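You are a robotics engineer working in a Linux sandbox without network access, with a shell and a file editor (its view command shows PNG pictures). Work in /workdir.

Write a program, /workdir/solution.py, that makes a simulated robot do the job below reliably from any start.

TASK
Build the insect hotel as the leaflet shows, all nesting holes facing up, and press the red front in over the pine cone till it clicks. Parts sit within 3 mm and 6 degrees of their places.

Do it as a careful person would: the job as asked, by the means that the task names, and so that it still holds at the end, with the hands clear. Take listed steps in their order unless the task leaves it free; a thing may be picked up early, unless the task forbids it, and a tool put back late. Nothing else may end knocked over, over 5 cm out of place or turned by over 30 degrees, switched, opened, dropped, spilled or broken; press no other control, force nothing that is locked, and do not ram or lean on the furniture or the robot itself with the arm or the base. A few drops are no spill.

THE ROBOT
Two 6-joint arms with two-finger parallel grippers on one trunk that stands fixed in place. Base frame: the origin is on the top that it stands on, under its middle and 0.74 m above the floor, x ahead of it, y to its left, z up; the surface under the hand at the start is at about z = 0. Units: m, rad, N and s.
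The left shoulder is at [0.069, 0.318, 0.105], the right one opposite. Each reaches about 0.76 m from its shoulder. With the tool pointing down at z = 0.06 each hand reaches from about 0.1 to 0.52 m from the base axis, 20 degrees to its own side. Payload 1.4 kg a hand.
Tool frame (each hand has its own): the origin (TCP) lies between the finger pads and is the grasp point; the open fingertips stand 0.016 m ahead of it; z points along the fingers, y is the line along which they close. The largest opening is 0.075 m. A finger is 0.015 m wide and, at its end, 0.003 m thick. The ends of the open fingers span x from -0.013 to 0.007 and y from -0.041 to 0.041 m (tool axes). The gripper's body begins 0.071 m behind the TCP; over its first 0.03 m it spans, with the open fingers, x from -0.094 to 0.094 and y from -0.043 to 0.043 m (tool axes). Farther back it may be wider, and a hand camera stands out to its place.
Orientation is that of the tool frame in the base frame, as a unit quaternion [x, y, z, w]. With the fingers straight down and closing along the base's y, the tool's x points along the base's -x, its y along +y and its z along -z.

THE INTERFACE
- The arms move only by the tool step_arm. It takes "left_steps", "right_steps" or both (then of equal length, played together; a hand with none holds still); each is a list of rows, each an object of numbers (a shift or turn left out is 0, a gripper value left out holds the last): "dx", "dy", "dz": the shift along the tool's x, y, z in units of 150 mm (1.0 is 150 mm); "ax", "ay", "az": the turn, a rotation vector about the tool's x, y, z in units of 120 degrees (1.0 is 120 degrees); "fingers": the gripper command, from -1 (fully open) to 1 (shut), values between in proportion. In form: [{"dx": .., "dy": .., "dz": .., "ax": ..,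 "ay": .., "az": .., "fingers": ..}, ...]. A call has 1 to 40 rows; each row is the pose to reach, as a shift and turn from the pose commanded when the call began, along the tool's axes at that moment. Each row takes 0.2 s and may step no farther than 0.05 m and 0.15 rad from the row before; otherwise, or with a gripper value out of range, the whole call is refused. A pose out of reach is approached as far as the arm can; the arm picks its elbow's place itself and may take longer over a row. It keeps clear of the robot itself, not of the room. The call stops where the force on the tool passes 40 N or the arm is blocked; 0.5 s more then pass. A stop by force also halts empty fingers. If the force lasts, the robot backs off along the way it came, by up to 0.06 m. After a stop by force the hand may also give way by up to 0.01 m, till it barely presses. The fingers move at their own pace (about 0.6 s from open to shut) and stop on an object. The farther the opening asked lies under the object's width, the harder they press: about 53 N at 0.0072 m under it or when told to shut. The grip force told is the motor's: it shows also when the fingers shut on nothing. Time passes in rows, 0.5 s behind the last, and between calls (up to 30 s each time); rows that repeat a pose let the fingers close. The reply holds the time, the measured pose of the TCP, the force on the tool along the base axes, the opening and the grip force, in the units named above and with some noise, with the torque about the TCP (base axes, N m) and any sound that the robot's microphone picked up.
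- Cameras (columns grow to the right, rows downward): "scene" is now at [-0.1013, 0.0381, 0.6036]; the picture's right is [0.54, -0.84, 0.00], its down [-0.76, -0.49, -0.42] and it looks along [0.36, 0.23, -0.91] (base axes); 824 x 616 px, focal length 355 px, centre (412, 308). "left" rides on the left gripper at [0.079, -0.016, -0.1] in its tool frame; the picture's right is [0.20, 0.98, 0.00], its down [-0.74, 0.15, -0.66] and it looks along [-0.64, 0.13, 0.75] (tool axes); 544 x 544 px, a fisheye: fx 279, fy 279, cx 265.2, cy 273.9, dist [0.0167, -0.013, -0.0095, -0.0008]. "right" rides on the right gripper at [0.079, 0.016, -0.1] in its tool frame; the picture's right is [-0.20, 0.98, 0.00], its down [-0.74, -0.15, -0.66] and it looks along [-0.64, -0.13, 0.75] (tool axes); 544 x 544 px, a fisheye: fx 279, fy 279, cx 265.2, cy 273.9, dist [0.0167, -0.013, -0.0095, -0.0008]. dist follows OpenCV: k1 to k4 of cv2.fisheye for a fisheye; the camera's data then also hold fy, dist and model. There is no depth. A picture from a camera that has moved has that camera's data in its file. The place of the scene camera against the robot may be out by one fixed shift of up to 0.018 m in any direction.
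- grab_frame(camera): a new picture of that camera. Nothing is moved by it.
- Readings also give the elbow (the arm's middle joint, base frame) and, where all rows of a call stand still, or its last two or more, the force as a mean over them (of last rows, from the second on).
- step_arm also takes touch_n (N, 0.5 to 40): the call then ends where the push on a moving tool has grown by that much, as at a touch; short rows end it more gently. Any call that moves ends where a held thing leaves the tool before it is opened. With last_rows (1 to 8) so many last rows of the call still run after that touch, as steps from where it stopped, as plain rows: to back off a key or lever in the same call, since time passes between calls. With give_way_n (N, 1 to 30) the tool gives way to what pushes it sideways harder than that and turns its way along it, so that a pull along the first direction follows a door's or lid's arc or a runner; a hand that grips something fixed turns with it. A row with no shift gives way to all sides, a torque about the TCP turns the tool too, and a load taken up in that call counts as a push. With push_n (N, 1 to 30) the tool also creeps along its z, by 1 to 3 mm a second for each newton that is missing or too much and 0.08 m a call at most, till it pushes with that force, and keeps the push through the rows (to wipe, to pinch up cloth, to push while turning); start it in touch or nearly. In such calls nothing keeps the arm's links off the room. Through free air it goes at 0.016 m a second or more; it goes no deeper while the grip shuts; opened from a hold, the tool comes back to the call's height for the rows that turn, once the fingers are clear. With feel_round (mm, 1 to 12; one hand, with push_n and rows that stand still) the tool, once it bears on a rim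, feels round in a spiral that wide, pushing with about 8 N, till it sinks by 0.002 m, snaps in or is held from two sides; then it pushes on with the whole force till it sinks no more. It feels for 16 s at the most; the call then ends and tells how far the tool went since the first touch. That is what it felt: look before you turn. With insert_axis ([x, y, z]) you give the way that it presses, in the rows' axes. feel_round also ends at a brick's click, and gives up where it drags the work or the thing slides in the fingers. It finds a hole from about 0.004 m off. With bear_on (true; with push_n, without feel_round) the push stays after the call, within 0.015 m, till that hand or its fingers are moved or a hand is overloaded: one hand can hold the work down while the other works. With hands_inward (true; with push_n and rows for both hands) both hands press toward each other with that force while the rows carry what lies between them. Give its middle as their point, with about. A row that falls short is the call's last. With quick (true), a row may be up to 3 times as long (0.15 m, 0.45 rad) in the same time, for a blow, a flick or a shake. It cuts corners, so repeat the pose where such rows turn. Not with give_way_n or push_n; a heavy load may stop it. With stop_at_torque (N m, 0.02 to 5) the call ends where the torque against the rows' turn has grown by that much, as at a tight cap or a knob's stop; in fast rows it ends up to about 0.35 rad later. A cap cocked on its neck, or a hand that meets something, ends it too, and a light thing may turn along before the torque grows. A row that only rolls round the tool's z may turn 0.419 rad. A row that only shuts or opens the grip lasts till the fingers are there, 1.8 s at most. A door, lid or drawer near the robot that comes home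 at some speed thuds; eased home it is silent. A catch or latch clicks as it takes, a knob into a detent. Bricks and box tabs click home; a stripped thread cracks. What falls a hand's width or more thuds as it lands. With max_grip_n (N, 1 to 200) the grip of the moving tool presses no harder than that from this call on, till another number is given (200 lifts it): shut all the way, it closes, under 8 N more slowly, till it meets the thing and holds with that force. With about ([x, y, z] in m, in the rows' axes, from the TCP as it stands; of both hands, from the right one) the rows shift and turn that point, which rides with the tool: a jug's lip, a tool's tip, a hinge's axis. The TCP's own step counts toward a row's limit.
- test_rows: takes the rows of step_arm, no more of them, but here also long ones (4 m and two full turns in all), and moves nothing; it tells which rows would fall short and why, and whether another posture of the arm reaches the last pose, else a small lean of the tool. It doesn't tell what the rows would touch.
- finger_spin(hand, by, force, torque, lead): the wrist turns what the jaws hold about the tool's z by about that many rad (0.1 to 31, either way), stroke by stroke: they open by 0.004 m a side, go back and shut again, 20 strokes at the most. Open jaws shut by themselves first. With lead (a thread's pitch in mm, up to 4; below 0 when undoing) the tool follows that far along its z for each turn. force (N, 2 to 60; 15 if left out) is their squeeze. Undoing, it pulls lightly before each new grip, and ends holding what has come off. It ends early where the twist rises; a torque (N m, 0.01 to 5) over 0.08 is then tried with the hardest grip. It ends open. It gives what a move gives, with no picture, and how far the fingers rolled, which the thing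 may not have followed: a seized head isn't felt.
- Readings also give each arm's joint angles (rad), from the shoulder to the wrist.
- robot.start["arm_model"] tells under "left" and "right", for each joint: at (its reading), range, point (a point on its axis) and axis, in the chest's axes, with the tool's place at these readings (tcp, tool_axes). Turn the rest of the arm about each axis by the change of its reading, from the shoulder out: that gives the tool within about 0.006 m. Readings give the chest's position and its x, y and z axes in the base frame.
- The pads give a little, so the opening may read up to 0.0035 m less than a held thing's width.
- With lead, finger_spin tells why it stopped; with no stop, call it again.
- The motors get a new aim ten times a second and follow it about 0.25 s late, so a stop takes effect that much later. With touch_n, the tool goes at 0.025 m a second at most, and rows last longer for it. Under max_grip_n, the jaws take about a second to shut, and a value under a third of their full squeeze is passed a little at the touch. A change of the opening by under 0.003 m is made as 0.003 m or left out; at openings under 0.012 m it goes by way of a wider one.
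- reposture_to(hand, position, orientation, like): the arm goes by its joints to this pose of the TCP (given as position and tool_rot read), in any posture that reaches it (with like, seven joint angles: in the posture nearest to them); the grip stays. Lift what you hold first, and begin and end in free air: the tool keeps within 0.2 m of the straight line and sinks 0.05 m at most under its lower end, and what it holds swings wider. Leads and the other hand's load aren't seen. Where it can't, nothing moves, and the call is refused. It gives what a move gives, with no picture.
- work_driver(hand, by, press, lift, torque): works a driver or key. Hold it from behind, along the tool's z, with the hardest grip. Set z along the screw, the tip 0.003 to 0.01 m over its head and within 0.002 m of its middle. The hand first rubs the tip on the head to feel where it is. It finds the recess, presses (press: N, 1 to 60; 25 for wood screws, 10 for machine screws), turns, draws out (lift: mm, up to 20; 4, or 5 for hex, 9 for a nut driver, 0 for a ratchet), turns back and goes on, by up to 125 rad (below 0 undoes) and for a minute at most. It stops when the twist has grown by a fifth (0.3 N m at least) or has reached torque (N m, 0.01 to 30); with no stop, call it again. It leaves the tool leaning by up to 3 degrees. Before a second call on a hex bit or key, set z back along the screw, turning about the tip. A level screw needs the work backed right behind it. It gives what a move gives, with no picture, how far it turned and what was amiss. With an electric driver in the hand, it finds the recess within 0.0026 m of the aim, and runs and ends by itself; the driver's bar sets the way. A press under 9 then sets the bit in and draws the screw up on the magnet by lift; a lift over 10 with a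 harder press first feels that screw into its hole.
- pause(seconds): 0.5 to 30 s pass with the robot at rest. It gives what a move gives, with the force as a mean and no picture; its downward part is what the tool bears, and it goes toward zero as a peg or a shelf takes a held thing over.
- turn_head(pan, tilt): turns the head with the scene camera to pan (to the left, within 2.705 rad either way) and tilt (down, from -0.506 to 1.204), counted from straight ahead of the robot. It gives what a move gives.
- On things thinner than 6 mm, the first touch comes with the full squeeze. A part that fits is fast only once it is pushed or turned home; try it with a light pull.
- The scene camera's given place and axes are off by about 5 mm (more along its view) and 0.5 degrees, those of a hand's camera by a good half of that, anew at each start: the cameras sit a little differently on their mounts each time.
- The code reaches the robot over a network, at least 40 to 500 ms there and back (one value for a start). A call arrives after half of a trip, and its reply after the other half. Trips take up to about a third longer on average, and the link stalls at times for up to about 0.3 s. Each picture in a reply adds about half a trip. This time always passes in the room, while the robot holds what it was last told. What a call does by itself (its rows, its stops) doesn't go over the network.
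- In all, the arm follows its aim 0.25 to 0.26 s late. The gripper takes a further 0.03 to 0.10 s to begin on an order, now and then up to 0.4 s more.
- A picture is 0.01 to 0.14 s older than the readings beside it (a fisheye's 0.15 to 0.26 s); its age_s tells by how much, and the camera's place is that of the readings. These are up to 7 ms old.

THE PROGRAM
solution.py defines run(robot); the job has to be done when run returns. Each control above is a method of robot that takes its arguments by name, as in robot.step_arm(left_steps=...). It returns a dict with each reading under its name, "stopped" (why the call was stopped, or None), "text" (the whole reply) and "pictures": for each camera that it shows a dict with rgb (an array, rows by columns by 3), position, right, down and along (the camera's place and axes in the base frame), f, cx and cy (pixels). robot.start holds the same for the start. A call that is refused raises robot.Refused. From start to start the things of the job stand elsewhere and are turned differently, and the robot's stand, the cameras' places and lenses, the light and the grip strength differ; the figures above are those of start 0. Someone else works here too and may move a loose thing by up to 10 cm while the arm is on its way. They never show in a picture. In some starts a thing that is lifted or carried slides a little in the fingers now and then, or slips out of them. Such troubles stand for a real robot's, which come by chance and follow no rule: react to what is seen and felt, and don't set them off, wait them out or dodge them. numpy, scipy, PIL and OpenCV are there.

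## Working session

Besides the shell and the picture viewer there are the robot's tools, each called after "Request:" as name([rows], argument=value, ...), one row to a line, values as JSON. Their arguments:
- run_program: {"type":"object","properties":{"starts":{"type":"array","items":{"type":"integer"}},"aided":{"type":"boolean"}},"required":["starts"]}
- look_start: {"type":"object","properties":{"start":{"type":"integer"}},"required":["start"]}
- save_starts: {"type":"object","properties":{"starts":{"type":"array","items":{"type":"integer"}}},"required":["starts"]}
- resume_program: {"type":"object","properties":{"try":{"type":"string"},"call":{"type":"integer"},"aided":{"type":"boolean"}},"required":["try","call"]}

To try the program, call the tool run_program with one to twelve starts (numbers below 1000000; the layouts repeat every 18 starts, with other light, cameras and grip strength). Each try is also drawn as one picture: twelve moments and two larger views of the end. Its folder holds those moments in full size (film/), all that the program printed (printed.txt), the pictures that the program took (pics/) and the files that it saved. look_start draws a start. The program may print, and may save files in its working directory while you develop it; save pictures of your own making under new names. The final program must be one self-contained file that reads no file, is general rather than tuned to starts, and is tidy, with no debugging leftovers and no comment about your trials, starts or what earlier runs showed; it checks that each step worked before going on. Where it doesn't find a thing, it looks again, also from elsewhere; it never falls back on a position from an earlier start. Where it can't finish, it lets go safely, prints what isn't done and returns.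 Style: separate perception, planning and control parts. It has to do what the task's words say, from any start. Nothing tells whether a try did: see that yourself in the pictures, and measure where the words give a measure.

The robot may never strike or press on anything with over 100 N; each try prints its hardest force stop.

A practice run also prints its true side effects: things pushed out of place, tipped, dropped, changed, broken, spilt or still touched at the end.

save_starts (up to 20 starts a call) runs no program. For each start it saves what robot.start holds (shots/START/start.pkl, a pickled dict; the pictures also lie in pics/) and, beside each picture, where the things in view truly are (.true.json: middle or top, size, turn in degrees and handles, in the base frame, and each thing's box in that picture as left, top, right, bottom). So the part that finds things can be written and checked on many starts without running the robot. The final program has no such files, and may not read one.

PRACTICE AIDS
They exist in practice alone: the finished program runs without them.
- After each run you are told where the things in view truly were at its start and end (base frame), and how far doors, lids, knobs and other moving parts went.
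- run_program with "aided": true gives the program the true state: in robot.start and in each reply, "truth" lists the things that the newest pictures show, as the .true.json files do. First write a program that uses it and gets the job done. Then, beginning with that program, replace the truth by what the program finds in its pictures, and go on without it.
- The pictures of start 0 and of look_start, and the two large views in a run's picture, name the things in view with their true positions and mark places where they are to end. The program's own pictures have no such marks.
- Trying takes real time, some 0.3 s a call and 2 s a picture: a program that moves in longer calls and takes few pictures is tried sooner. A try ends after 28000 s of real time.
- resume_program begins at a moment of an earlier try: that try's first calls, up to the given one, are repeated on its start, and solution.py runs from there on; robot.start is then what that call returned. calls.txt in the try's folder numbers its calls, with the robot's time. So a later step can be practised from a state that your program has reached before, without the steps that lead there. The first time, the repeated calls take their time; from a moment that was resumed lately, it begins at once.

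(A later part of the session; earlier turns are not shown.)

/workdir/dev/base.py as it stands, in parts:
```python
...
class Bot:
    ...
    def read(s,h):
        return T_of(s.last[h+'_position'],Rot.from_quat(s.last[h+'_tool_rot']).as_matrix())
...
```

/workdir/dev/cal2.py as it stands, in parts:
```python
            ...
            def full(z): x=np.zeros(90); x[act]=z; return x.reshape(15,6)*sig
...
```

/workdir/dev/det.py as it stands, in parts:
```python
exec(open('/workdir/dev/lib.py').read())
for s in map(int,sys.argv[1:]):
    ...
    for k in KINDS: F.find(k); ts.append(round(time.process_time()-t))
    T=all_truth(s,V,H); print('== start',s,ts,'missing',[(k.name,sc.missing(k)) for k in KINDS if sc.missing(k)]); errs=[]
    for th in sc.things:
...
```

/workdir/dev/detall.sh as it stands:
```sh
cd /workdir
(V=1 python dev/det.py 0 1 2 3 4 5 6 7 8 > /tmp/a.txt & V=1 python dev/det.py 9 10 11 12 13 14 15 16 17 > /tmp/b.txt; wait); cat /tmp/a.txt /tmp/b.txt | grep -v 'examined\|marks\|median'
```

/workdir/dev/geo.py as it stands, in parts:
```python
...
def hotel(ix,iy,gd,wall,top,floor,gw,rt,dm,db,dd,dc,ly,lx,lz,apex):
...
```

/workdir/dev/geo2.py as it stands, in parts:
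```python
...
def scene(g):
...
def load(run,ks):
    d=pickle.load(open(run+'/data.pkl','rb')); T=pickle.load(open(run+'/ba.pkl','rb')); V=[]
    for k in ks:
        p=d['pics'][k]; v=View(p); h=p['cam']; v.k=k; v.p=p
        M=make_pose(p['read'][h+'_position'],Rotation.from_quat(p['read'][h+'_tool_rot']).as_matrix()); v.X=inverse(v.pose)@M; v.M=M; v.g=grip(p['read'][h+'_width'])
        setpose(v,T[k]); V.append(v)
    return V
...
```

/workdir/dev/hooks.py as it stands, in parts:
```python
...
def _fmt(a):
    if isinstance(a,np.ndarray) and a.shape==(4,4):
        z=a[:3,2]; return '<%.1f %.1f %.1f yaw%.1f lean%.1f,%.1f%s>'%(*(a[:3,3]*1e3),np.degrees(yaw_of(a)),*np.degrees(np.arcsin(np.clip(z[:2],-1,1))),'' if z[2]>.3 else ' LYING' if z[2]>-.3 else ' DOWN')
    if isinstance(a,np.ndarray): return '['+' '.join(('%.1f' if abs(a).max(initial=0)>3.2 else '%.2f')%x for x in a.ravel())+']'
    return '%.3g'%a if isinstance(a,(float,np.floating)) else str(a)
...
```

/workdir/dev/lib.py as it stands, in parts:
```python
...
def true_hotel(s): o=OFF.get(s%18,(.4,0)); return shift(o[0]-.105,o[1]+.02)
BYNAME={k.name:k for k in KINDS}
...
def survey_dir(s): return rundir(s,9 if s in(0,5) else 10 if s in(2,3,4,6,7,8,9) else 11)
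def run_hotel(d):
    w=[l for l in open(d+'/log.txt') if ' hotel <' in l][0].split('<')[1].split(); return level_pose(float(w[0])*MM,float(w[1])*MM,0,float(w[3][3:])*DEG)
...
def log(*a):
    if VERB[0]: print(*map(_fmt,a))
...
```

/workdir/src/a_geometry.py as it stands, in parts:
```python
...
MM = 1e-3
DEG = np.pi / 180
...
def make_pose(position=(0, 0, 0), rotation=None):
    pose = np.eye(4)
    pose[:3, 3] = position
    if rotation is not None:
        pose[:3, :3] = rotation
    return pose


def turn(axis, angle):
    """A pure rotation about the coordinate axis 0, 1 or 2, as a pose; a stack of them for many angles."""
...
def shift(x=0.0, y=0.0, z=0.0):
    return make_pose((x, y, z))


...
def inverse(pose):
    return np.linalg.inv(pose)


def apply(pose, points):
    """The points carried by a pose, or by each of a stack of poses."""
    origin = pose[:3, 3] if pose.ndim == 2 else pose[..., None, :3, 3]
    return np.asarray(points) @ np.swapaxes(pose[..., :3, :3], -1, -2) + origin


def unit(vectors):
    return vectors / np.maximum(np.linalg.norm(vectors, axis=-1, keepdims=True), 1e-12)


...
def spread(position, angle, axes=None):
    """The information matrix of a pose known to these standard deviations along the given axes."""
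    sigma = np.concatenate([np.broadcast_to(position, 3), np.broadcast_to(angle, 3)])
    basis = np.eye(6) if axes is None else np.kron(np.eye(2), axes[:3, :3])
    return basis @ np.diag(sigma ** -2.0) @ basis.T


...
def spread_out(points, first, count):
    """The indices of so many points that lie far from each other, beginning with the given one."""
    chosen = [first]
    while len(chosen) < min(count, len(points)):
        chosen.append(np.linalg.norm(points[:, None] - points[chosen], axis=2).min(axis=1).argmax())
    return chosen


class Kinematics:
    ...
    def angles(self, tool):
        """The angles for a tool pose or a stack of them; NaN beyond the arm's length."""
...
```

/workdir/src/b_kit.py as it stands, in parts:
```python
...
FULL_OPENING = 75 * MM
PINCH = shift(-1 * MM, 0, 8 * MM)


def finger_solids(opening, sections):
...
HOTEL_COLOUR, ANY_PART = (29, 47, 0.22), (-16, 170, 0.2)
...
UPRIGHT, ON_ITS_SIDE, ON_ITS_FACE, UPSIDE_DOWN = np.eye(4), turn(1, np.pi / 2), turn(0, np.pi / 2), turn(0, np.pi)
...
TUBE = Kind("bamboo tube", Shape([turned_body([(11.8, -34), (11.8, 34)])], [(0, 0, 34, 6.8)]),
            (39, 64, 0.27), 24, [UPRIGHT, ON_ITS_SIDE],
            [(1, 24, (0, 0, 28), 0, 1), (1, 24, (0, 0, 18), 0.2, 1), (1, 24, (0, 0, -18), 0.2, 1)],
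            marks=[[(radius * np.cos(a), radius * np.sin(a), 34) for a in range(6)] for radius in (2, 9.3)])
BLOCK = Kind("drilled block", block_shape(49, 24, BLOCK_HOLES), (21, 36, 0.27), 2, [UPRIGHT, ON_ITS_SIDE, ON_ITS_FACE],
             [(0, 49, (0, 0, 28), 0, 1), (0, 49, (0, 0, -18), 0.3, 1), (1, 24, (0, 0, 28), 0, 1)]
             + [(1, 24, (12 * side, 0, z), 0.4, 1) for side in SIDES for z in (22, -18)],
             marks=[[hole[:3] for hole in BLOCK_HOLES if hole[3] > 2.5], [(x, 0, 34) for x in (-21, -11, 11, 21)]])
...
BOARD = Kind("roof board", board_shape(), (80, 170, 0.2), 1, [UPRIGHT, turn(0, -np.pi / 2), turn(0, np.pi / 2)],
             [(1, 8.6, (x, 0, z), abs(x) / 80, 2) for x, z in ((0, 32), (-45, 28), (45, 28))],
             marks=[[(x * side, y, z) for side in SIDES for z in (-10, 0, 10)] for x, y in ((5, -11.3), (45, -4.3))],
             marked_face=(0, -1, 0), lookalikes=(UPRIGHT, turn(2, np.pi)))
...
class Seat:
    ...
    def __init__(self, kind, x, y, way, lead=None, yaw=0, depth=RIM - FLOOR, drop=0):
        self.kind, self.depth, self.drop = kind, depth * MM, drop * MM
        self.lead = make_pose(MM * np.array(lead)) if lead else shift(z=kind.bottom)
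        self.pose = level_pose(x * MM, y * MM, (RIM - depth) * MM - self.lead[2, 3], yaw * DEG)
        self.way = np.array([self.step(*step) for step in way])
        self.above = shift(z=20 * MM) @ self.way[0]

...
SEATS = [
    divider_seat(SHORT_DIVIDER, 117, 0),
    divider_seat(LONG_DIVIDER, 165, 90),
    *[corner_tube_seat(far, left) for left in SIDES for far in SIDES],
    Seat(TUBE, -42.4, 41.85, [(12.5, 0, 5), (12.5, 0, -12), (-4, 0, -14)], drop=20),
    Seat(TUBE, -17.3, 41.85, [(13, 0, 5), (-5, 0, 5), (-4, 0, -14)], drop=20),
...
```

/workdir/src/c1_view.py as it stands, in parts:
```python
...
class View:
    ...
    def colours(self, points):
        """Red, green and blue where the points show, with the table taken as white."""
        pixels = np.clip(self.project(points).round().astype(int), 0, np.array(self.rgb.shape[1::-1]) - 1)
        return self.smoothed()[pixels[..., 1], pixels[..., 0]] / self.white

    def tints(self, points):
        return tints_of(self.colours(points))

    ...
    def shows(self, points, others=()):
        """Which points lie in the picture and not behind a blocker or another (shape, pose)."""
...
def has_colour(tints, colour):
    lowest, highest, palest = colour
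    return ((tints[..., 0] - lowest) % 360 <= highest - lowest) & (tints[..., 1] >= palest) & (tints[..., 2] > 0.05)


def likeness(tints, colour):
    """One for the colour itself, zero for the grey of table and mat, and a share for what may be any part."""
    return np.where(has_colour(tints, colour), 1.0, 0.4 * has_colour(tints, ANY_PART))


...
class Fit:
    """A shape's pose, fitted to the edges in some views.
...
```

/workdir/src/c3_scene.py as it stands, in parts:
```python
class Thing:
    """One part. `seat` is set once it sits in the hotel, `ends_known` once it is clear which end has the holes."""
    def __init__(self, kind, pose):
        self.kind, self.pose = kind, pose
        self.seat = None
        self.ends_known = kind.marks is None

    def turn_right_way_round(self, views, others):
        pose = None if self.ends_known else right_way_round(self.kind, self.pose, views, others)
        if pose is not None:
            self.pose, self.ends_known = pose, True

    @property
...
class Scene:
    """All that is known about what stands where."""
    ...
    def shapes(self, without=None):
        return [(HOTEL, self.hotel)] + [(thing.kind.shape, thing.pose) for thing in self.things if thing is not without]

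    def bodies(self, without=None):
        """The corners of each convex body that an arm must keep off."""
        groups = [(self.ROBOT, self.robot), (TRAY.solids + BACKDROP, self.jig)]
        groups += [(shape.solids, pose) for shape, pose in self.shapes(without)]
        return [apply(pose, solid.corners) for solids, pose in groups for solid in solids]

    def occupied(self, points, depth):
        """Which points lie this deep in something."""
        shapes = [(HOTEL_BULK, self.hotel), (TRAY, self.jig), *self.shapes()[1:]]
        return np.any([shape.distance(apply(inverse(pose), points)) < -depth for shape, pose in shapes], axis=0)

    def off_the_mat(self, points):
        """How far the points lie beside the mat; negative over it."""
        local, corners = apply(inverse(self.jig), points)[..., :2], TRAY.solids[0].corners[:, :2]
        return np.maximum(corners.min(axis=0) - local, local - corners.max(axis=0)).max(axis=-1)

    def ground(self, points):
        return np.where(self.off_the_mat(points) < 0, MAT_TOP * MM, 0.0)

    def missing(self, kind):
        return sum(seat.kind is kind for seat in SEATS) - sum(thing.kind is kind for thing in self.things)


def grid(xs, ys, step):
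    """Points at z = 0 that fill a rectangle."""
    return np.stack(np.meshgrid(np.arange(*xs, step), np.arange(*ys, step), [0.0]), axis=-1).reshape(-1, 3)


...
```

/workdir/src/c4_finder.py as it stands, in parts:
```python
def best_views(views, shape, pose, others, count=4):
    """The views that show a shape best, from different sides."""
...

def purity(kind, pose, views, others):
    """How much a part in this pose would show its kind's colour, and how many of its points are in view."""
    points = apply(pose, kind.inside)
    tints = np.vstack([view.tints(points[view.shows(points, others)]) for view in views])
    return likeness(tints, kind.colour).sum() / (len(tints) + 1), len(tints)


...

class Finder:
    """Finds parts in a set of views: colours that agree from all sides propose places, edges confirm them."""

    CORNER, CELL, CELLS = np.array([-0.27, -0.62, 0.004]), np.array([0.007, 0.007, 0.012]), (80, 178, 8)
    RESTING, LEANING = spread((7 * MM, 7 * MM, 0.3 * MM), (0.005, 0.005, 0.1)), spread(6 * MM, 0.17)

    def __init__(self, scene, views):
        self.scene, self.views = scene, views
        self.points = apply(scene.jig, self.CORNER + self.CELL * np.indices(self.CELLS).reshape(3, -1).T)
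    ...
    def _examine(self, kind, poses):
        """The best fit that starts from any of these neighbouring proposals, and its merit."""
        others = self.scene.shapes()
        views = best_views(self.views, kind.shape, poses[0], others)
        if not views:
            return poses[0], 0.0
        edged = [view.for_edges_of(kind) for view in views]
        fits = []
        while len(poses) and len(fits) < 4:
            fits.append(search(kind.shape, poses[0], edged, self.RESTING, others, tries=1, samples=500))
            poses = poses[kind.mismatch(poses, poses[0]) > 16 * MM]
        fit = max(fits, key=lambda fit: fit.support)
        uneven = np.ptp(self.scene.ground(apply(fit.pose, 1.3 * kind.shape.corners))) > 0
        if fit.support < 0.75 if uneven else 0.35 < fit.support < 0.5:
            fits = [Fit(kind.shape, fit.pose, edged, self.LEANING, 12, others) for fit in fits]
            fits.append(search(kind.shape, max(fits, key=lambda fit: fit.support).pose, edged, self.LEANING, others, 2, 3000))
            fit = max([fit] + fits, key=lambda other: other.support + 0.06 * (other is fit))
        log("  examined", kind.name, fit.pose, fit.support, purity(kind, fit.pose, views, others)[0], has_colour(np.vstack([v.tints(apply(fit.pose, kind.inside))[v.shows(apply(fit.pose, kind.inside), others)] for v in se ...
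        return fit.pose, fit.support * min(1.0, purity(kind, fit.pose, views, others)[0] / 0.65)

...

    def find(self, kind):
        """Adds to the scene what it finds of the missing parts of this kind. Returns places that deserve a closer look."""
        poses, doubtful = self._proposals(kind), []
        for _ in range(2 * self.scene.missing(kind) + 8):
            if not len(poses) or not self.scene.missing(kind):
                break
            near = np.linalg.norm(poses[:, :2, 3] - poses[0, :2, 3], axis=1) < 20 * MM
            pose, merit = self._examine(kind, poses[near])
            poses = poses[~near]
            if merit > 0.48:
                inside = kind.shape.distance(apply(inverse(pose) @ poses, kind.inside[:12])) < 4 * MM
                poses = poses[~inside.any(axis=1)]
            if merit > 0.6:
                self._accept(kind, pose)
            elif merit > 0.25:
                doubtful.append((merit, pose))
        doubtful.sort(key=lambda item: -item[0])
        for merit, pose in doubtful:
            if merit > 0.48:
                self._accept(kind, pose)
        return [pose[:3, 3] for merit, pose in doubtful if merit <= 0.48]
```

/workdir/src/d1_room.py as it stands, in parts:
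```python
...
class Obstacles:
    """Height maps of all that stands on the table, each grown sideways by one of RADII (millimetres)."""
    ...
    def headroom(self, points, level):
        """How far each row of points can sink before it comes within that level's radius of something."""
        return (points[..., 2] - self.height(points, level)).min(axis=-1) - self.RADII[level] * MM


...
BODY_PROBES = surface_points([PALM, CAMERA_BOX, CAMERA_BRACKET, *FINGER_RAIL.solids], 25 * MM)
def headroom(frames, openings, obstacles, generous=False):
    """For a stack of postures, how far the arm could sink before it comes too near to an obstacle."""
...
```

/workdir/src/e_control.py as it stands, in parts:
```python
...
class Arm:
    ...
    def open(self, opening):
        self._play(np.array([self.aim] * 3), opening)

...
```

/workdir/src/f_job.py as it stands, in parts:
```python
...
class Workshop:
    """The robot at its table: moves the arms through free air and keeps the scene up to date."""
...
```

```bash
cd /workdir; python - <<'E'
p='/workdir/src/c4_finder.py'; s=open(p).read()
a=s.index('def purity'); b=s.index('class Finder')
s=s[:a]+'''def tints_within(kind, pose, views, others):
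    """The tints that the views show where a part in this pose would be."""
    points = apply(pose, kind.inside)
    return np.vstack([view.tints(points[view.shows(points, others)]) for view in views])


def shows_marks(kind, pose, views, others):
    """Whether the holes or the key are where this pose has them: 1 or more if surely so, -1 or less if surely not."""
    clear = []
    for view in views:
        sight = apply(inverse(pose), view.eye) - kind.marks[0].mean(axis=0)
        slant = unit(sight) @ kind.marked_face
        clearness = slant * view.focal[0] / np.linalg.norm(sight) * MM
        if slant > 0.5 and clearness > 0.5 and view.shows(apply(pose, kind.marks[0]), others).mean() > 0.45:
            clear.append((clearness, view))
    verdict = 0.0
    for clearness, view in sorted(clear, key=lambda item: -item[0])[:3]:
        fit = Fit(kind.shape, pose, [view], spread(3 * MM, 0.02), 6, others)
        dark, light = (view.colours(points[view.shows(points, others)])[:, 0]
                       for points in (apply(fit.pose, marks) for marks in kind.marks))
        if fit.support > 0.45 and len(dark) > 1 and len(light) > 2:
            contrast = 1 - np.median(dark) / max(np.percentile(light, 25), 1e-3)
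            log("    marks", kind.name, pose, clearness, contrast)  # dev
            verdict += clearness * (2 if contrast > 0.45 else -min(clearness, 1) if contrast < 0.22 else 0)
    return verdict


def right_way_round(kind, pose, views, others):
    """Of the poses with much the same outline, the one that has the holes or the key in the right place, or None."""
    poses = pose @ kind.lookalikes
    verdicts = np.array([shows_marks(kind, turned, views, others) for turned in poses])
    for possible in (verdicts >= 1, verdicts > -1):
        if possible.sum() == 1:
            return poses[possible][0]
    return None


'''+s[b:]
a=s.index('        log("  examined"'); b=s.index('    def find(self')
s=s[:a]+'''        purity = likeness(tints_within(kind, fit.pose, views, others), kind.colour)
        solid = has_colour(tints_within(kind, fit.pose, self.views, others), ANY_PART)
        if not len(purity):
            return fit.pose, 0.0
        log("  examined", kind.name, fit.pose, fit.support, purity.mean(), solid.mean())  # dev
        return fit.pose, fit.support * min(1.0, purity.mean() / 0.65) * min(1.0, solid.mean() / 0.9)

    def _accept(self, kind, pose):
        """Takes a part into the scene, unless something else is known to be in its place."""
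        if self.scene.missing(kind) and self.scene.occupied(apply(pose, kind.inside), 1 * MM).mean() < 0.1:
            self.scene.things.append(Thing(kind, pose))

'''+s[b:]
open(p,'w').write(s)
p='/workdir/src/c3_scene.py'; s=open(p).read()
s=s.replace('''            self.pose, self.ends_known = pose, True
''','''            views = best_views(views, self.kind.shape, pose, others)
            self.pose, self.ends_known = Fit(self.kind.shape, pose, views, spread(2 * MM, 0.02), 6, others).pose, True
''')
open(p,'w').write(s)
p='/workdir/src/b_kit.py'; s=open(p).read()
s=s.replace("for x, y in ((5, -11.3), (45, -4.3))","for x, y in ((45, -4.3), (5, -11.3))")
s=s.replace("[(1, 24, (0, 0, 28), 0, 1), (1, 24, (0, 0, 18), 0.2, 1), (1, 24, (0, 0, -18), 0.2, 1)]","[(1, 24, (0, 0, 28), 0, 1), (1, 24, (4, 0, 20), 0.2, 1), (1, 24, (4, 0, -18), 0.3, 1)]")
s=s.replace("[(0, 49, (0, 0, 28), 0, 1), (0, 49, (0, 0, -18), 0.3, 1), (1, 24, (0, 0, 28), 0, 1)]\n","[(0, 49, (0, 0, 28), 0, 1), (1, 24, (0, 0, 28), 0, 1)] + [(0, 49, (0, 4, z), 0.3, 1) for z in (20, -18)]\n")
open(p,'w').write(s)
p='/workdir/dev/det.py'; s=open(p).read()
s=s.replace("    T=all_truth","    for th in sc.things: th.turn_right_way_round(V,sc.shapes(th))\n    print('   ends unknown',[(th.kind.name,round(th.pose[2,2])) for th in sc.things if not th.ends_known or th.pose[2,2]<-.5 or th.kind is BOARD and th.pose[0,0]<0])\n    T=all_truth").replace(">3 or",">3.5 or")
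open(p,'w').write(s)
E
cat > src/d2_planner.py <<'E'


def way_up(tools):
    """The direction nearest to straight up in which open fingers come off what lies between them."""
    closing = tools[..., :3, 1]
    return unit([0, 0, 1] - closing * closing[..., 2:])


def hovering(tools, corners):
    """The tool poses, drawn back along their way up till the fingertips are clear of a part with these corners."""
    up = way_up(tools)[..., None, :]
    height = np.sum(corners * up, axis=-1).max(axis=-1) - np.sum(apply(tools, FINGERTIPS) * up, axis=-1).min(axis=-1)
    drawn = tools.copy()
    drawn[..., :3, 3] += up[..., 0, :] * (height[..., None] + 12 * MM)
    return drawn


class Leg:
    """One carry: the arm takes the thing with `grasp` (the tool in the thing's axes), opened to `opening`.

    It brings it to the pose `station` on the table, or else into its seat; either turned by `symmetry`.
    """

    def __init__(self, thing, arm, grasp, width, opening, station, symmetry):
        self.thing, self.arm, self.grasp, self.width, self.opening = thing, arm, grasp, width, opening
        self.station, self.symmetry = station, symmetry


class Planner:
    """Chooses part, arm and grasp, by way of stations on the table where no one grasp does it all.

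    Its cost tables have the axes arm, pose, symmetry and grasp.
    """

    CLEARANCES, RELEASE, REGRASP = (18 * MM, 8 * MM), 6 * MM, 2.5

    def __init__(self, scene, arms, obstacles, kind):
        self.scene, self.arms, self.obstacles, self.kind = scene, arms, obstacles, kind

    def _table(self, poses, clearance, without=None, seat=None):
        """What it costs to hold the part in these poses and to open the fingers there by so much."""
        kind = self.kind
        tools = poses[:, None, None] @ (kind.symmetries[:, None] @ kind.grasps)
        costs = np.full((len(self.arms), *tools.shape[:3]), np.inf)
        for arm, table in zip(self.arms, costs):
            chosen = np.argwhere((tools[..., 2, 2] < -0.3) & (np.abs(tools[..., 2, 1]) < 0.55))
            chosen = chosen[arm.kinematics.margin(arm.kinematics.angles(tools[tuple(chosen.T)])) > -0.03]
            obstacles = self.obstacles(arm, without)
            for first in range(0, len(chosen), 1000):
                pose, symmetry, grasp = chosen[first:first + 1000].T
                tool = tools[pose, symmetry, grasp]
                way = [tool, hovering(tool, apply(poses[pose], kind.shape.corners))]
                if seat:
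                    way += [self.scene.hotel @ step @ inverse(poses[0]) @ tool for step in (seat.above, seat.way[-1])]
                postures = [arm.model.angles(step, 2) for step in way]
                margin = arm.kinematics.margin(np.array(postures)).min(axis=0)
                frames = arm.model.frames(np.nan_to_num(postures[0]))
                opening = np.minimum(kind.widths[grasp] + clearance, FULL_OPENING)
                drop = np.maximum(-headroom(frames, opening, obstacles), 0)
                crowding = np.clip((-headroom(frames, opening, obstacles, True) - drop) / (10 * MM), 0, 1)
                cost = np.maximum(1 - margin / 0.25, 0) ** 2 + drop / (15 * MM) + 0.5 * crowding
                cost += 1 + tool[:, 2, 2] + 3 * np.abs(tool[:, 2, 1])
                feasible = (margin > 0.04) & (drop <= (seat.drop if seat else 0))
                table[pose, symmetry, grasp] = np.where(feasible, cost, np.inf)
        return costs

    def _stations(self):
        """Poses in which the part can be put down on free and even ground."""
        kind, obstacles = self.kind, Obstacles(self.scene.bodies())
        places = apply(self.scene.jig, grid((-0.2, 0.2), (-0.56, 0.56), 0.015))
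        reach = np.array([np.linalg.norm(places[:, :2] - arm.kinematics.base[:2], axis=1) for arm in self.arms])
        places = places[(reach.min(axis=0) > 0.17) & (reach.min(axis=0) < 0.42)]
        places[:, 2] = self.scene.ground(places)
        stations = []
        for rest in kind.rests:
            turns = len(kind.symmetries) if rest is UPRIGHT else 1
            for yaw in np.arange(0, 360 / turns, 30) * DEG:
                pose = shift(z=-apply(rest, kind.shape.corners)[:, 2].min()) @ turn(2, yaw) @ rest
                footprint = places[:, None] + apply(pose, kind.inside) * 1.15
                free = places[(obstacles.height(footprint, 3).max(axis=1) < places[:, 2] + 2 * MM)
                              & (np.abs(self.scene.off_the_mat(footprint)).min(axis=1) > 10 * MM)
                              & (np.ptp(self.scene.ground(footprint), axis=1) == 0)]
                if len(free):
                    middle = np.linalg.norm(free - [0.2, 0, 0], axis=1).argmin()
                    stations += [make_pose(place) @ pose for place in free[spread_out(free, middle, 40 if turns > 2 else 14)]]
        return np.reshape(stations, (-1, 4, 4))

    def _best_leg(self, things, targets, stations):
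        """The cheapest leg and its cost, given the cost table of the places to go to: the seat, then the stations."""
        best, least = None, np.inf
        onward = targets.min(axis=(1, 2))[:, None, None] + self.kind.grasp_costs
        for thing, (narrow, clearance) in itertools.product(things, enumerate(self.CLEARANCES)):
            costs = self._table(thing.pose[None], clearance, thing) + onward + 0.7 * narrow + thing.troubles
            if costs.min() < least:
                least = costs.min()
                arm, _, symmetry, grasp = np.unravel_index(costs.argmin(), costs.shape)
                target, turned = np.unravel_index(targets[arm, ..., grasp].argmin(), targets.shape[1:3])
                symmetry, width = self.kind.symmetries[symmetry], self.kind.widths[grasp]
                best = Leg(thing, self.arms[arm], symmetry @ self.kind.grasps[grasp], width, min(width + clearance, FULL_OPENING),
                           stations[target - 1] if target else None, self.kind.symmetries[turned] @ inverse(symmetry))
        return best, least

    def toward(self, seat):
        """The first leg of the best way to get a part into this seat, or None."""
        things = self.scene.loose(self.kind)
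        targets = into_seat = self._table((self.scene.hotel @ seat.pose)[None], self.RELEASE, seat=seat)
        leg, cost = self._best_leg(things, into_seat, None)
        if cost > self.REGRASP + 1:
            stations = self._stations()
            at_stations = self._table(stations, self.CLEARANCES[0])
            for _ in range(4):
                onward = at_stations + targets.min(axis=(1, 2))[:, None, None] + self.kind.grasp_costs
                targets = np.hstack([into_seat, at_stations + onward.min(axis=(0, 2, 3))[:, None, None] + self.REGRASP])
            leg, cost = self._best_leg(things, targets, stations)
        log("plan", self.kind.name, cost, into_seat.min(axis=(1, 2, 3)))  # dev
        return leg

    def aside(self, thing):
        """A leg that only takes this part out of the way, or None."""
        stations = self._stations()
        stations = stations[np.linalg.norm(stations[:, :3, 3] - thing.position, axis=1) > 0.08]
        costs = self._table(np.array([thing.pose, *stations]), self.CLEARANCES[0])
        costs[:, 0] = np.inf
        costs[:, 1:] += self.REGRASP * (1 - stations[:, 2, 2, None, None])
        return self._best_leg([thing], costs, stations)[0]
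E
python - <<'E'
p='/workdir/src/b_kit.py'; s=open(p).read()
s=s.replace("PINCH = shift(-1 * MM, 0, 8 * MM)\n","PINCH = shift(-1 * MM, 0, 8 * MM)\nFINGERTIPS = MM * np.array([(7.5, 0, 16), (-8, 0, 16)])\n").replace("shift(z=20 * MM) @ self.way[0]","shift(z=20 * MM) @ self.way[0]"); open(p,'w').write(s)
p='/workdir/src/c3_scene.py'; s=open(p).read()
s=s.replace("        self.seat = None\n","        self.seat, self.troubles = None, 0\n").replace("    def missing(self","""    def loose(self, kind=None):
        return [thing for thing in self.things if not thing.seat and kind in (None, thing.kind)]

    def missing(self"""); open(p,'w').write(s)
open('/workdir/dev/lib.py','a').write('''class FakeRobot:
    def __init__(s,n): s.start=pickle.load(open('/workdir/shots/%d/start.pkl'%n,'rb'))
    def grab_frame(s,camera): return s.start
def fake_shop(s):
    shop=Workshop(FakeRobot(s)); shop.scene=sc=Scene(true_hotel(s)); M=true_hotel(s)@inverse(run_hotel(survey_dir(s)))
    for n,p in pickle.load(open('/workdir/dev/scene%d.pkl'%s,'rb')):
        p=M@p; k=BYNAME[n]
        if k is BOARD and p[0,0]<0: p=p@turn(2,np.pi)
        if abs(p[2,2])<.5 and sc.off_the_mat(apply(p,[0,0,.03]))<sc.off_the_mat(p[:3,3]): p=p@UPSIDE_DOWN
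        sc.things.append(Thing(k,p))
    while sc.missing(TUBE): sc.things.append(Thing(TUBE,make_pose({0:(.3,.649,.046),7:(.245,.57,.046)}[s])))
    return shop
''')
E
cat > dev/plan.py <<'E'
exec(open('/workdir/dev/lib.py').read())
def pitch(l): return int(round(np.degrees(np.arctan2(-l.grasp[2,0],-l.grasp[2,2]))))
for s in map(int,sys.argv[1:]):
    shop=fake_shop(s); sc=shop.scene; t=time.process_time(); out=[]
    for seat in SEATS:
        o=seat.kind.name.split()[-1][:3]+':'
        for n in range(6):
            leg=Planner(sc,shop.arms,shop.obstacles,seat.kind).toward(seat)
            if leg is None: o+='NONE'; th=sc.loose(seat.kind)[0]; break
            th=leg.thing; o+=leg.arm.hand[0].upper()+str(pitch(leg))
            if leg.station is None: break
            th.pose=leg.station@leg.symmetry; o+='>' if th.pose[2,2]>.5 else '_'
        th.pose=sc.hotel@seat.pose; th.seat=seat; out.append(o)
    print(s,'%ds'%(time.process_time()-t),' '.join(out),flush=True)
E
bash dev/detall.sh; (python dev/plan.py 0 1 2 3 4 5 6 7 8 > /tmp/c.txt & python dev/plan.py 9 10 11 12 13 14 15 16 17 > /tmp/d.txt; wait); cat /tmp/c.txt /tmp/d.txt
```

```text
   ends unknown [('roof board', 1), ('roof board', 1), ('bamboo tube', 0)]
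== start 0 [2, 6, 7, 8, 9, 10, 13, 15, 19] missing [('bamboo tube', 1)]
   ends unknown [('roof board', 1), ('roof board', 1), ('bamboo tube', 0), ('bamboo tube', 0), ('bamboo tube', 0)]
== start 1 [2, 4, 5, 6, 7, 7, 11, 13, 14] missing []
   ends unknown [('roof board', 1), ('roof board', 1)]
== start 2 [3, 4, 5, 7, 8, 8, 11, 13, 14] missing []
   ends unknown [('roof board', 1), ('roof board', 1)]
== start 3 [2, 4, 4, 6, 7, 7, 11, 13, 14] missing []
   ends unknown [('roof board', 1), ('roof board', 1), ('bamboo tube', 0)]
== start 4 [2, 4, 5, 6, 7, 8, 11, 13, 13] missing []
   ends unknown [('roof board', 1), ('roof board', 1), ('nesting brick', 0), ('bamboo tube', 0), ('bamboo tube', 0), ('bamboo tube', 0), ('drilled block', 0)]
== start 5 [2, 4, 4, 6, 7, 7, 11, 13, 14] missing []
   ends unknown [('roof board', 1), ('roof board', 1), ('bamboo tube', 0), ('bamboo tube', 0)]
== start 6 [3, 4, 5, 6, 7, 8, 11, 12, 16] missing []
   ends unknown [('roof board', 1), ('roof board', 1), ('bamboo tube', 0), ('bamboo tube', 0)]
== start 7 [2, 4, 4, 6, 7, 11, 14, 16, 20] missing [('bamboo tube', 1)]
   ends unknown [('roof board', 1), ('roof board', 1), ('bamboo tube', 0)]
== start 8 [2, 3, 4, 5, 6, 6, 10, 12, 16] missing []
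   ends unknown [('roof board', 1), ('roof board', 1), ('drilled block', 0)]
== start 9 [2, 4, 5, 6, 7, 11, 14, 16, 20] missing []
   ends unknown [('roof board', 1), ('bamboo tube', 0), ('bamboo tube', 0)]
== start 10 [3, 9, 10, 11, 12, 13, 17, 19, 20] missing []
   BAD pine cone <477.8 63.2 30.1 yaw-4.9 lean20.6,-5.2> [ 0.57  0.33 -2.94] tilt 0 [0.468, 0.055, 0.033]
   ends unknown [('roof board', 1), ('roof board', 1), ('bamboo tube', 0), ('bamboo tube', 0), ('bamboo tube', 0), ('bamboo tube', 0)]
== start 11 [3, 4, 5, 6, 7, 11, 15, 16, 20] missing []
   ends unknown [('roof board', 1), ('roof board', 1), ('nesting brick', 0), ('bamboo tube', 0), ('bamboo tube', 0)]
== start 12 [2, 6, 6, 7, 8, 9, 12, 14, 16] missing []
   ends unknown [('roof board', 1), ('roof board', 1)]
== start 13 [2, 4, 4, 6, 7, 7, 11, 13, 17] missing []
   ends unknown [('roof board', 1), ('roof board', 1), ('bamboo tube', 0)]
== start 14 [2, 4, 5, 6, 7, 10, 14, 16, 20] missing []
   ends unknown [('roof board', 1), ('roof board', 1), ('bamboo tube', 0)]
== start 15 [2, 5, 5, 7, 7, 8, 11, 16, 16] missing []
   ends unknown [('roof board', 1), ('roof board', 1), ('bamboo tube', 0), ('bamboo tube', 0), ('drilled block', 0)]
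== start 16 [2, 4, 5, 6, 7, 8, 11, 12, 16] missing []
   ends unknown [('roof board', 1), ('roof board', 1)]
== start 17 [2, 4, 5, 6, 7, 7, 10, 12, 13] missing []
0 14s div:L10 div:L20 tub:L10 tub:L10 tub:L10 tub:L10 tub:L20 tub:L10 blo:L10 blo:L20 blo:L0 bri:L10 bun:L10 tub:L0 tub:NONE con:L20 fro:L10 boa:L20 boa:R10>L10
1 18s div:L10 div:L10 tub:L10 tub:L10 tub:L10 tub:L10 tub:L10 tub:L70 blo:L10 blo:L-10 blo:L0 bri:L30 bun:L10 tub:L-90_R60 tub:NONE con:L20 fro:L10 boa:L30 boa:R10>L-20
2 12s div:R10 div:R10 tub:L10 tub:L20 tub:L10 tub:L20 tub:L20 tub:L10 blo:R10 blo:R10 blo:L10 bri:R30 bun:L10 tub:L20 tub:L-30 con:L20 fro:L20 boa:R0>L20 boa:R10>R20
3 14s div:R10 div:R10 tub:L10 tub:L20 tub:L10 tub:L20 tub:R20 tub:L10 blo:R10 blo:R10 blo:R10 bri:R30 bun:L10 tub:L20 tub:L-30 con:L20 fro:L20 boa:R0>L20 boa:R10>R20
4 18s div:L20 div:R10 tub:L10 tub:L10 tub:L10 tub:L10 tub:L20 tub:L10 blo:L10 blo:R20 blo:L10 bri:R-10>L0 bun:L10 tub:L20 tub:L100_R60 con:L20 fro:L20 boa:L60 boa:R10>R30
5 25s div:R10 div:R10 tub:L10 tub:L20 tub:L10 tub:L20 tub:L20 tub:L70 blo:R10 blo:R10 blo:R-100_R60 bri:R-17_L23_L-30 bun:L10 tub:L70 tub:NONE con:L20 fro:L20 boa:R0>L20 boa:R10>R20
6 24s div:R0 div:R10 tub:R10 tub:R10 tub:R-20 tub:R30 tub:L30 tub:L30 blo:R10 blo:R10 blo:R10 bri:R10 bun:R20 tub:R90_R60 tub:L-80_R70 con:R20 fro:L0>R10 boa:R30 boa:R10>R10
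7 21s div:L10 div:L10 tub:L10 tub:L10 tub:L10 tub:L10 tub:L10 tub:L10 blo:L10 blo:L-10 blo:L-10 bri:L10 bun:L10 tub:L100_R70 tub:NONE con:L20 fro:L10 boa:L30 boa:R10>L-20
8 16s div:L20 div:R10 tub:L10 tub:L10 tub:L10 tub:L10 tub:L20 tub:L10 blo:L10 blo:R20 blo:R20 bri:L30 bun:L10 tub:L20 tub:NONE con:L20 fro:L20 boa:L60 boa:R10>R30
9 16s div:R10 div:R10 tub:L10 tub:L20 tub:L10 tub:L20 tub:L20 tub:L10 blo:R10 blo:R0 blo:NONE bri:R0>L10 bun:L10 tub:L20 tub:L-30 con:L20 fro:L20 boa:R0>L20 boa:R10>R20
10 18s div:R10 div:R10 tub:R20 tub:R20 tub:L20 tub:L-20 tub:L20 tub:L20 blo:R10 blo:R10 blo:R10 bri:R20 bun:L30 tub:L60 tub:NONE con:L40>R20 fro:L0>R20 boa:R20>L20 boa:R10>R10
11 26s div:L20 div:R10 tub:L10 tub:L10 tub:L10 tub:L10 tub:L60 tub:L-90_L60 blo:L10 blo:R20 blo:R20 bri:R0>L0 bun:L10 tub:L-110_L60 tub:NONE con:L20 fro:L-20 boa:L60 boa:R10>R30
12 25s div:L20 div:R10 tub:L10 tub:L10 tub:L10 tub:L10 tub:L20 tub:L10 blo:L10 blo:R20 blo:L10 bri:R-120_L23_L-30 bun:L10 tub:L100_R60 tub:L100_R60 con:L20 fro:L20 boa:L60 boa:R10>R30
13 14s div:L10 div:L10 tub:L10 tub:L10 tub:L10 tub:L10 tub:L10 tub:L10 blo:L10 blo:L-10 blo:L0 bri:R0>L0 bun:L10 tub:L20 tub:L10 con:L20 fro:L10 boa:L30 boa:R10>L-20
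14 13s div:R10 div:R10 tub:L10 tub:L20 tub:L10 tub:L20 tub:L20 tub:L10 blo:R10 blo:R10 blo:R10 bri:R20 bun:L10 tub:L-20 tub:L70 con:L20 fro:L20 boa:R0>L20 boa:R10>R20
15 22s div:R10 div:R10 tub:L10 tub:L20 tub:L10 tub:L20 tub:L20 tub:L10 blo:R10 blo:R10 blo:R-30>R10 bri:R-40>R30 bun:L10 tub:R30 tub:NONE con:L20 fro:L20 boa:R0>L20 boa:R10>R20
16 20s div:R10 div:R10 tub:R20 tub:L20 tub:L20 tub:L20 tub:L20 tub:L10 blo:R10 blo:R0 blo:R-80_R60 bri:R20 bun:L20 tub:L70 tub:L90_L60 con:L20 fro:L30 boa:R0>L20 boa:R10>R10
17 14s div:R10 div:R10 tub:L10 tub:L20 tub:L10 tub:L20 tub:L20 tub:L10 blo:R10 blo:R10 blo:R-20 bri:R0>L10 bun:L10 tub:L-20 tub:L-30 con:L20 fro:L20 boa:R0>L20 boa:R10>R20
```

```bash
cd /workdir
cat > dev/t.py <<'E'
exec(open('/workdir/dev/lib.py').read())
for s in (0,1,5,7,8,9,10,11,15):
    shop=fake_shop(s); sc=shop.scene
    for th in sc.things:
        P=Planner(sc,shop.arms,shop.obstacles,th.kind); k=th.kind
        c=P._table(th.pose[None],.008,th)
        if np.isfinite(c).sum()<2:
            print(s,k.name,_fmt(th.pose),np.isfinite(c).sum())
            tools=(th.pose@k.symmetries[:,None]@k.grasps).reshape(-1,4,4); W=np.tile(k.widths,len(k.symmetries))
            ok=(tools[:,2,2]<-.3)&(abs(tools[:,2,1])<.55); tools=tools[ok]; W=W[ok]
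            for arm in shop.arms:
                q=arm.model.angles(tools); m=arm.kinematics.margin(q); q2=arm.model.angles(hovering(tools,apply(th.pose,k.shape.corners))); m2=arm.kinematics.margin(q2)
                ob=shop.obstacles(arm,th); F=arm.model.frames(np.nan_to_num(q)); h=headroom(F,W+.008,ob); hb=ob.headroom(apply(tools,BODY_PROBES),2)
                sco=np.minimum(np.minimum(m,m2)-.04,h*10)
                for i in np.argsort(-sco)[:3]:
                    if sco[i]>-.9: print('   ',arm.hand,'q',q[i],'m %.2f %.2f h %.1f body %.1f'%(m[i],m2[i],h[i]*1e3,hb[i]*1e3),_fmt(tools[i]))
print(shop.arms[0].kinematics.limits)
E
python dev/t.py
```

```text
0 bamboo tube <375.5 715.7 11.8 yaw84.4 lean0.9,89.1 LYING> 0
    left q [ 0.9   0.87 -0.54 -0.76 -0.31 -0.59] m 0.27 0.21 h -0.3 body 16.3 <375.8 738.8 18.3 yaw-90.9 lean0.5,30.1 DOWN>
    left q [ 1.01  0.87 -0.53 -0.77  0.03 -0.6 ] m 0.28 0.24 h -3.3 body 26.2 <374.0 740.1 18.8 yaw-85.5 lean14.4,19.9 DOWN>
    left q [ 0.97  0.72 -0.22 -1.07 -0.09 -0.63] m 0.43 0.40 h -4.1 body 5.3 <374.2 738.9 18.1 yaw-82.4 lean13.4,29.9 DOWN>
1 bamboo tube <531.6 523.9 12.1 yaw-4.2 lean89.8,0.1 LYING> 0
    left q [ 0.51  0.67 -0.17 -0.97  0.25  0.45] m 0.46 0.40 h -4.1 body 2.4 <508.8 523.9 14.5 yaw-179.8 lean30.2,0.1 DOWN>
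    left q [ 0.54  0.56  0.08 -1.27  0.34  0.43] m 0.58 0.54 h -11.2 body -11.2 <507.7 523.9 13.5 yaw-179.8 lean40.2,0.1 DOWN>
    left q [ 0.42  0.58  0.02 -1.18 -0.    0.49] m 0.55 0.52 h -19.1 body -19.1 <508.8 523.3 14.4 yaw171.6 lean30.1,13.0 DOWN>
5 bamboo tube <165.1 315.4 11.7 yaw174.1 lean-89.9,0.1 LYING> 0
    left q [ 0.07  0.12  0.8  -0.39 -0.04  0.06] m 0.36 0.22 h -8.4 body -8.2 <148.3 315.4 23.2 yaw179.9 lean-30.1,0.1 DOWN>
    left q [ 0.08 -0.09  0.88 -0.45 -0.03  0.08] m 0.42 0.27 h -14.6 body -14.6 <146.9 315.4 23.6 yaw179.9 lean-20.1,0.0 DOWN>
    left q [ 0.09 -0.11  0.92 -0.47 -0.03  0.08] m 0.43 0.27 h -18.6 body -18.6 <138.9 315.5 19.6 yaw179.9 lean-20.1,0.0 DOWN>
7 bamboo tube <535.7 557.0 12.1 yaw-179.8 lean88.4,1.6 LYING> 0
    left q [ 0.59  0.64 -0.04 -1.21  0.35  0.45] m 0.52 0.47 h -10.7 body -10.7 <511.8 556.4 13.6 yaw-178.4 lean39.9,1.1 DOWN>
    left q [ 0.56  0.76 -0.31 -0.9   0.26  0.47] m 0.38 0.33 h -17.7 body -17.7 <512.8 556.4 14.6 yaw-178.4 lean29.9,0.8 DOWN>
    left q [ 0.63  0.92 -0.59 -0.65  0.49  0.45] m 0.24 0.13 h -19.2 body -19.2 <512.8 557.0 14.5 yaw-169.9 lean30.4,-12.1 DOWN>
7 bamboo tube <277.0 662.9 11.8 yaw-45.7 lean-3.2,86.8 LYING> 1
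    left q [ 1.11  0.93 -0.67 -0.25  0.   -0.51] m 0.20 0.08 h 2.7 body 28.8 <275.5 689.9 19.7 yaw-86.8 lean0.0,-0.0 DOWN>
    left q [ 1.2   0.78 -0.38 -0.51  0.24 -0.44] m 0.35 0.31 h -1.1 body 44.5 <273.4 689.7 19.5 yaw-86.8 lean15.0,0.8 DOWN>
    left q [ 1.06  0.73 -0.3  -0.42  0.   -0.56] m 0.39 0.26 h -1.2 body 10.8 <278.1 643.9 15.8 yaw-86.8 lean0.0,-0.0 DOWN>
8 bamboo tube <160.6 235.7 12.0 yaw-68.4 lean-87.5,2.5 LYING> 0
    left q [-0.41 -0.27  0.94 -0.51  0.06 -0.36] m 0.48 0.34 h -26.2 body -26.2 <141.0 236.5 24.0 yaw177.5 lean-10.0,0.4 DOWN>
    left q [-0.43 -0.29  0.98 -0.52  0.07 -0.38] m 0.49 0.33 h -30.2 body -30.2 <133.0 236.9 20.0 yaw177.5 lean-10.0,0.4 DOWN>
    left q [-0.15 -0.08  0.91 -0.49  0.28 -0.02] m 0.45 0.30 h -30.6 body -28.5 <142.5 239.5 23.4 yaw172.1 lean-20.6,-13.2 DOWN>
    right q [ 1.37  0.64 -0.06 -1.12  0.1   1.44] m 0.51 0.53 h -34.4 body -34.4 <138.0 230.8 22.1 yaw172.5 lean11.2,29.0 DOWN>
    right q [ 1.39  0.65 -0.06 -1.12  0.11  1.45] m 0.51 0.53 h -37.8 body -37.8 <130.1 233.1 18.6 yaw172.5 lean11.2,29.0 DOWN>
    right q [ 1.28  0.72 -0.19 -0.96 -0.46 -1.81] m 0.25 0.24 h -43.0 body -43.0 <182.2 233.2 14.7 yaw7.8 lean-18.7,28.9 DOWN>
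9 drilled block <156.9 196.4 11.7 yaw71.8 lean-71.8,18.2 LYING> 0
    left q [-0.69 -0.17  0.87 -0.54  0.06 -0.37] m 0.50 0.37 h -26.4 body -26.4 <138.3 202.5 23.8 yaw161.8 lean-9.4,3.2 DOWN>
    left q [-0.63 -0.03  0.74 -0.55  0.05 -0.3 ] m 0.52 0.39 h -26.6 body -26.6 <174.4 190.6 23.8 yaw161.8 lean-9.4,3.2 DOWN>
    left q [-0.65  0.    0.82 -0.49  0.11 -0.32] m 0.45 0.30 h -27.2 body -21.5 <132.0 204.6 19.6 yaw161.8 lean-18.8,6.2 DOWN>
    right q [ 1.14  1.1  -0.92 -0.15 -0.35  1.46] m 0.08 -0.06 h -45.7 body -45.7 <175.7 190.2 23.6 yaw161.8 lean-18.8,6.2 DOWN>
    right q [ 1.17  1.09 -0.82 -0.22 -0.52  1.48] m 0.13 0.06 h -61.1 body -61.1 <140.9 201.6 23.1 yaw161.8 lean-28.2,9.1 DOWN>
    right q [ 1.15  1.14 -0.8  -0.25 -0.69  1.43] m 0.14 0.08 h -61.3 body -61.3 <134.4 203.8 18.5 yaw161.9 lean-37.5,11.7 DOWN>
10 bamboo tube <170.3 285.5 11.1 yaw25.6 lean-87.6,-2.4 LYING> 0
    left q [ 0.11  0.14  0.83 -0.41  0.19  0.19] m 0.38 0.22 h -12.0 body -12.0 <145.3 286.3 18.3 yaw174.0 lean-29.3,-14.2 DOWN>
    left q [-0.06 -0.07  0.87 -0.46  0.03 -0.1 ] m 0.42 0.28 h -15.3 body -15.3 <152.1 284.7 23.0 yaw-177.6 lean-19.9,-0.8 DOWN>
    left q [-0.06 -0.09  0.91 -0.47  0.04 -0.1 ] m 0.44 0.27 h -22.5 body -19.3 <144.1 284.3 19.0 yaw-177.6 lean-19.9,-0.8 DOWN>
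    right q [ 1.23  1.18 -1.04 -0.42 -0.68 -2.01] m 0.02 0.04 h -62.3 body -62.3 <193.2 285.2 13.2 yaw18.5 lean-31.2,24.3 DOWN>
11 bamboo tube <160.9 350.5 11.7 yaw-174.4 lean-89.7,0.3 LYING> 0
    left q [ 0.84 -0.06  0.86 -0.39  0.34  0.92] m 0.36 0.23 h -0.7 body 0.8 <140.0 356.6 22.2 yaw179.7 lean-0.3,-30.0 DOWN>
    left q [ 0.71  0.03  0.77 -0.43  0.39  0.79] m 0.40 0.28 h -0.8 body 0.8 <178.0 356.4 22.1 yaw179.7 lean-0.3,-30.0 DOWN>
    left q [ 0.99 -0.16  0.92 -0.4   0.43  1.02] m 0.37 0.24 h -1.8 body -1.5 <138.6 356.5 21.9 yaw-175.3 lean9.7,-29.6 DOWN>
11 bamboo tube <522.2 385.8 23.1 yaw53.9 lean70.1,0.5> 0
    left q [ 0.14  0.44  0.2  -1.17 -0.1   0.14] m 0.64 0.57 h -12.2 body -12.2 <501.8 385.0 19.6 yaw178.7 lean29.5,9.7 DOWN>
    left q [ 0.35  0.56  0.02 -0.98  0.5   0.27] m 0.55 0.45 h -20.0 body -20.0 <501.8 386.9 19.5 yaw-175.5 lean28.7,-19.8 DOWN>
    left q [ 0.26  0.38  0.4  -1.62  0.27  0.12] m 0.74 0.69 h -23.4 body -13.4 <535.6 386.2 30.5 yaw-175.2 lean49.8,-4.2 DOWN>
15 nesting brick <172.9 -283.5 34.2 yaw-179.4 lean0.5,0.0> 1
    left q [-1.31  0.57  0.32 -2.1   0.24  0.08] m 0.70 0.67 h -37.4 body -37.4 <172.8 -259.6 52.0 yaw91.9 lean0.4,-70.0 DOWN>
    right q [-0.95  0.21  0.84 -0.27 -0.45  0.43] m 0.23 0.04 h 4.7 body 4.7 <173.3 -304.9 56.1 yaw90.0 lean-0.8,50.0 DOWN>
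    right q [ 0.3  -0.58  0.87 -0.18  0.33  1.88] m 0.14 0.03 h -12.3 body -12.3 <173.1 -279.8 68.3 yaw90.8 lean-0.2,-20.0 DOWN>
    right q [ 0.53 -0.46  0.85 -0.1   0.45  2.15] m -0.09 -0.09 h -12.6 body -12.6 <173.1 -278.6 67.6 yaw90.9 lean-0.1,-30.0 DOWN>
15 bamboo tube <174.3 315.5 12.0 yaw-0.6 lean-83.8,-6.2 LYING> 0
    left q [ 0.13 -0.07  0.89 -0.47 -0.01  0.02] m 0.43 0.27 h -18.4 body -18.4 <148.2 312.7 19.9 yaw-173.8 lean-19.9,-2.1 DOWN>
    left q [ 0.12 -0.05  0.85 -0.45 -0.01  0.01] m 0.42 0.28 h -19.9 body -19.9 <156.2 313.6 23.9 yaw-173.8 lean-19.9,-2.1 DOWN>
    left q [-0.08 -0.03  0.88 -0.45 -0.18 -0.27] m 0.42 0.26 h -23.2 body -23.2 <148.4 310.7 19.6 yaw-168.4 lean-21.5,11.8 DOWN>
[[-3.02 -1.54 -1.54 -3.11 -1.54 -2.06]
 [ 2.58  2.06  1.48 -0.03  1.54  2.06]]
```

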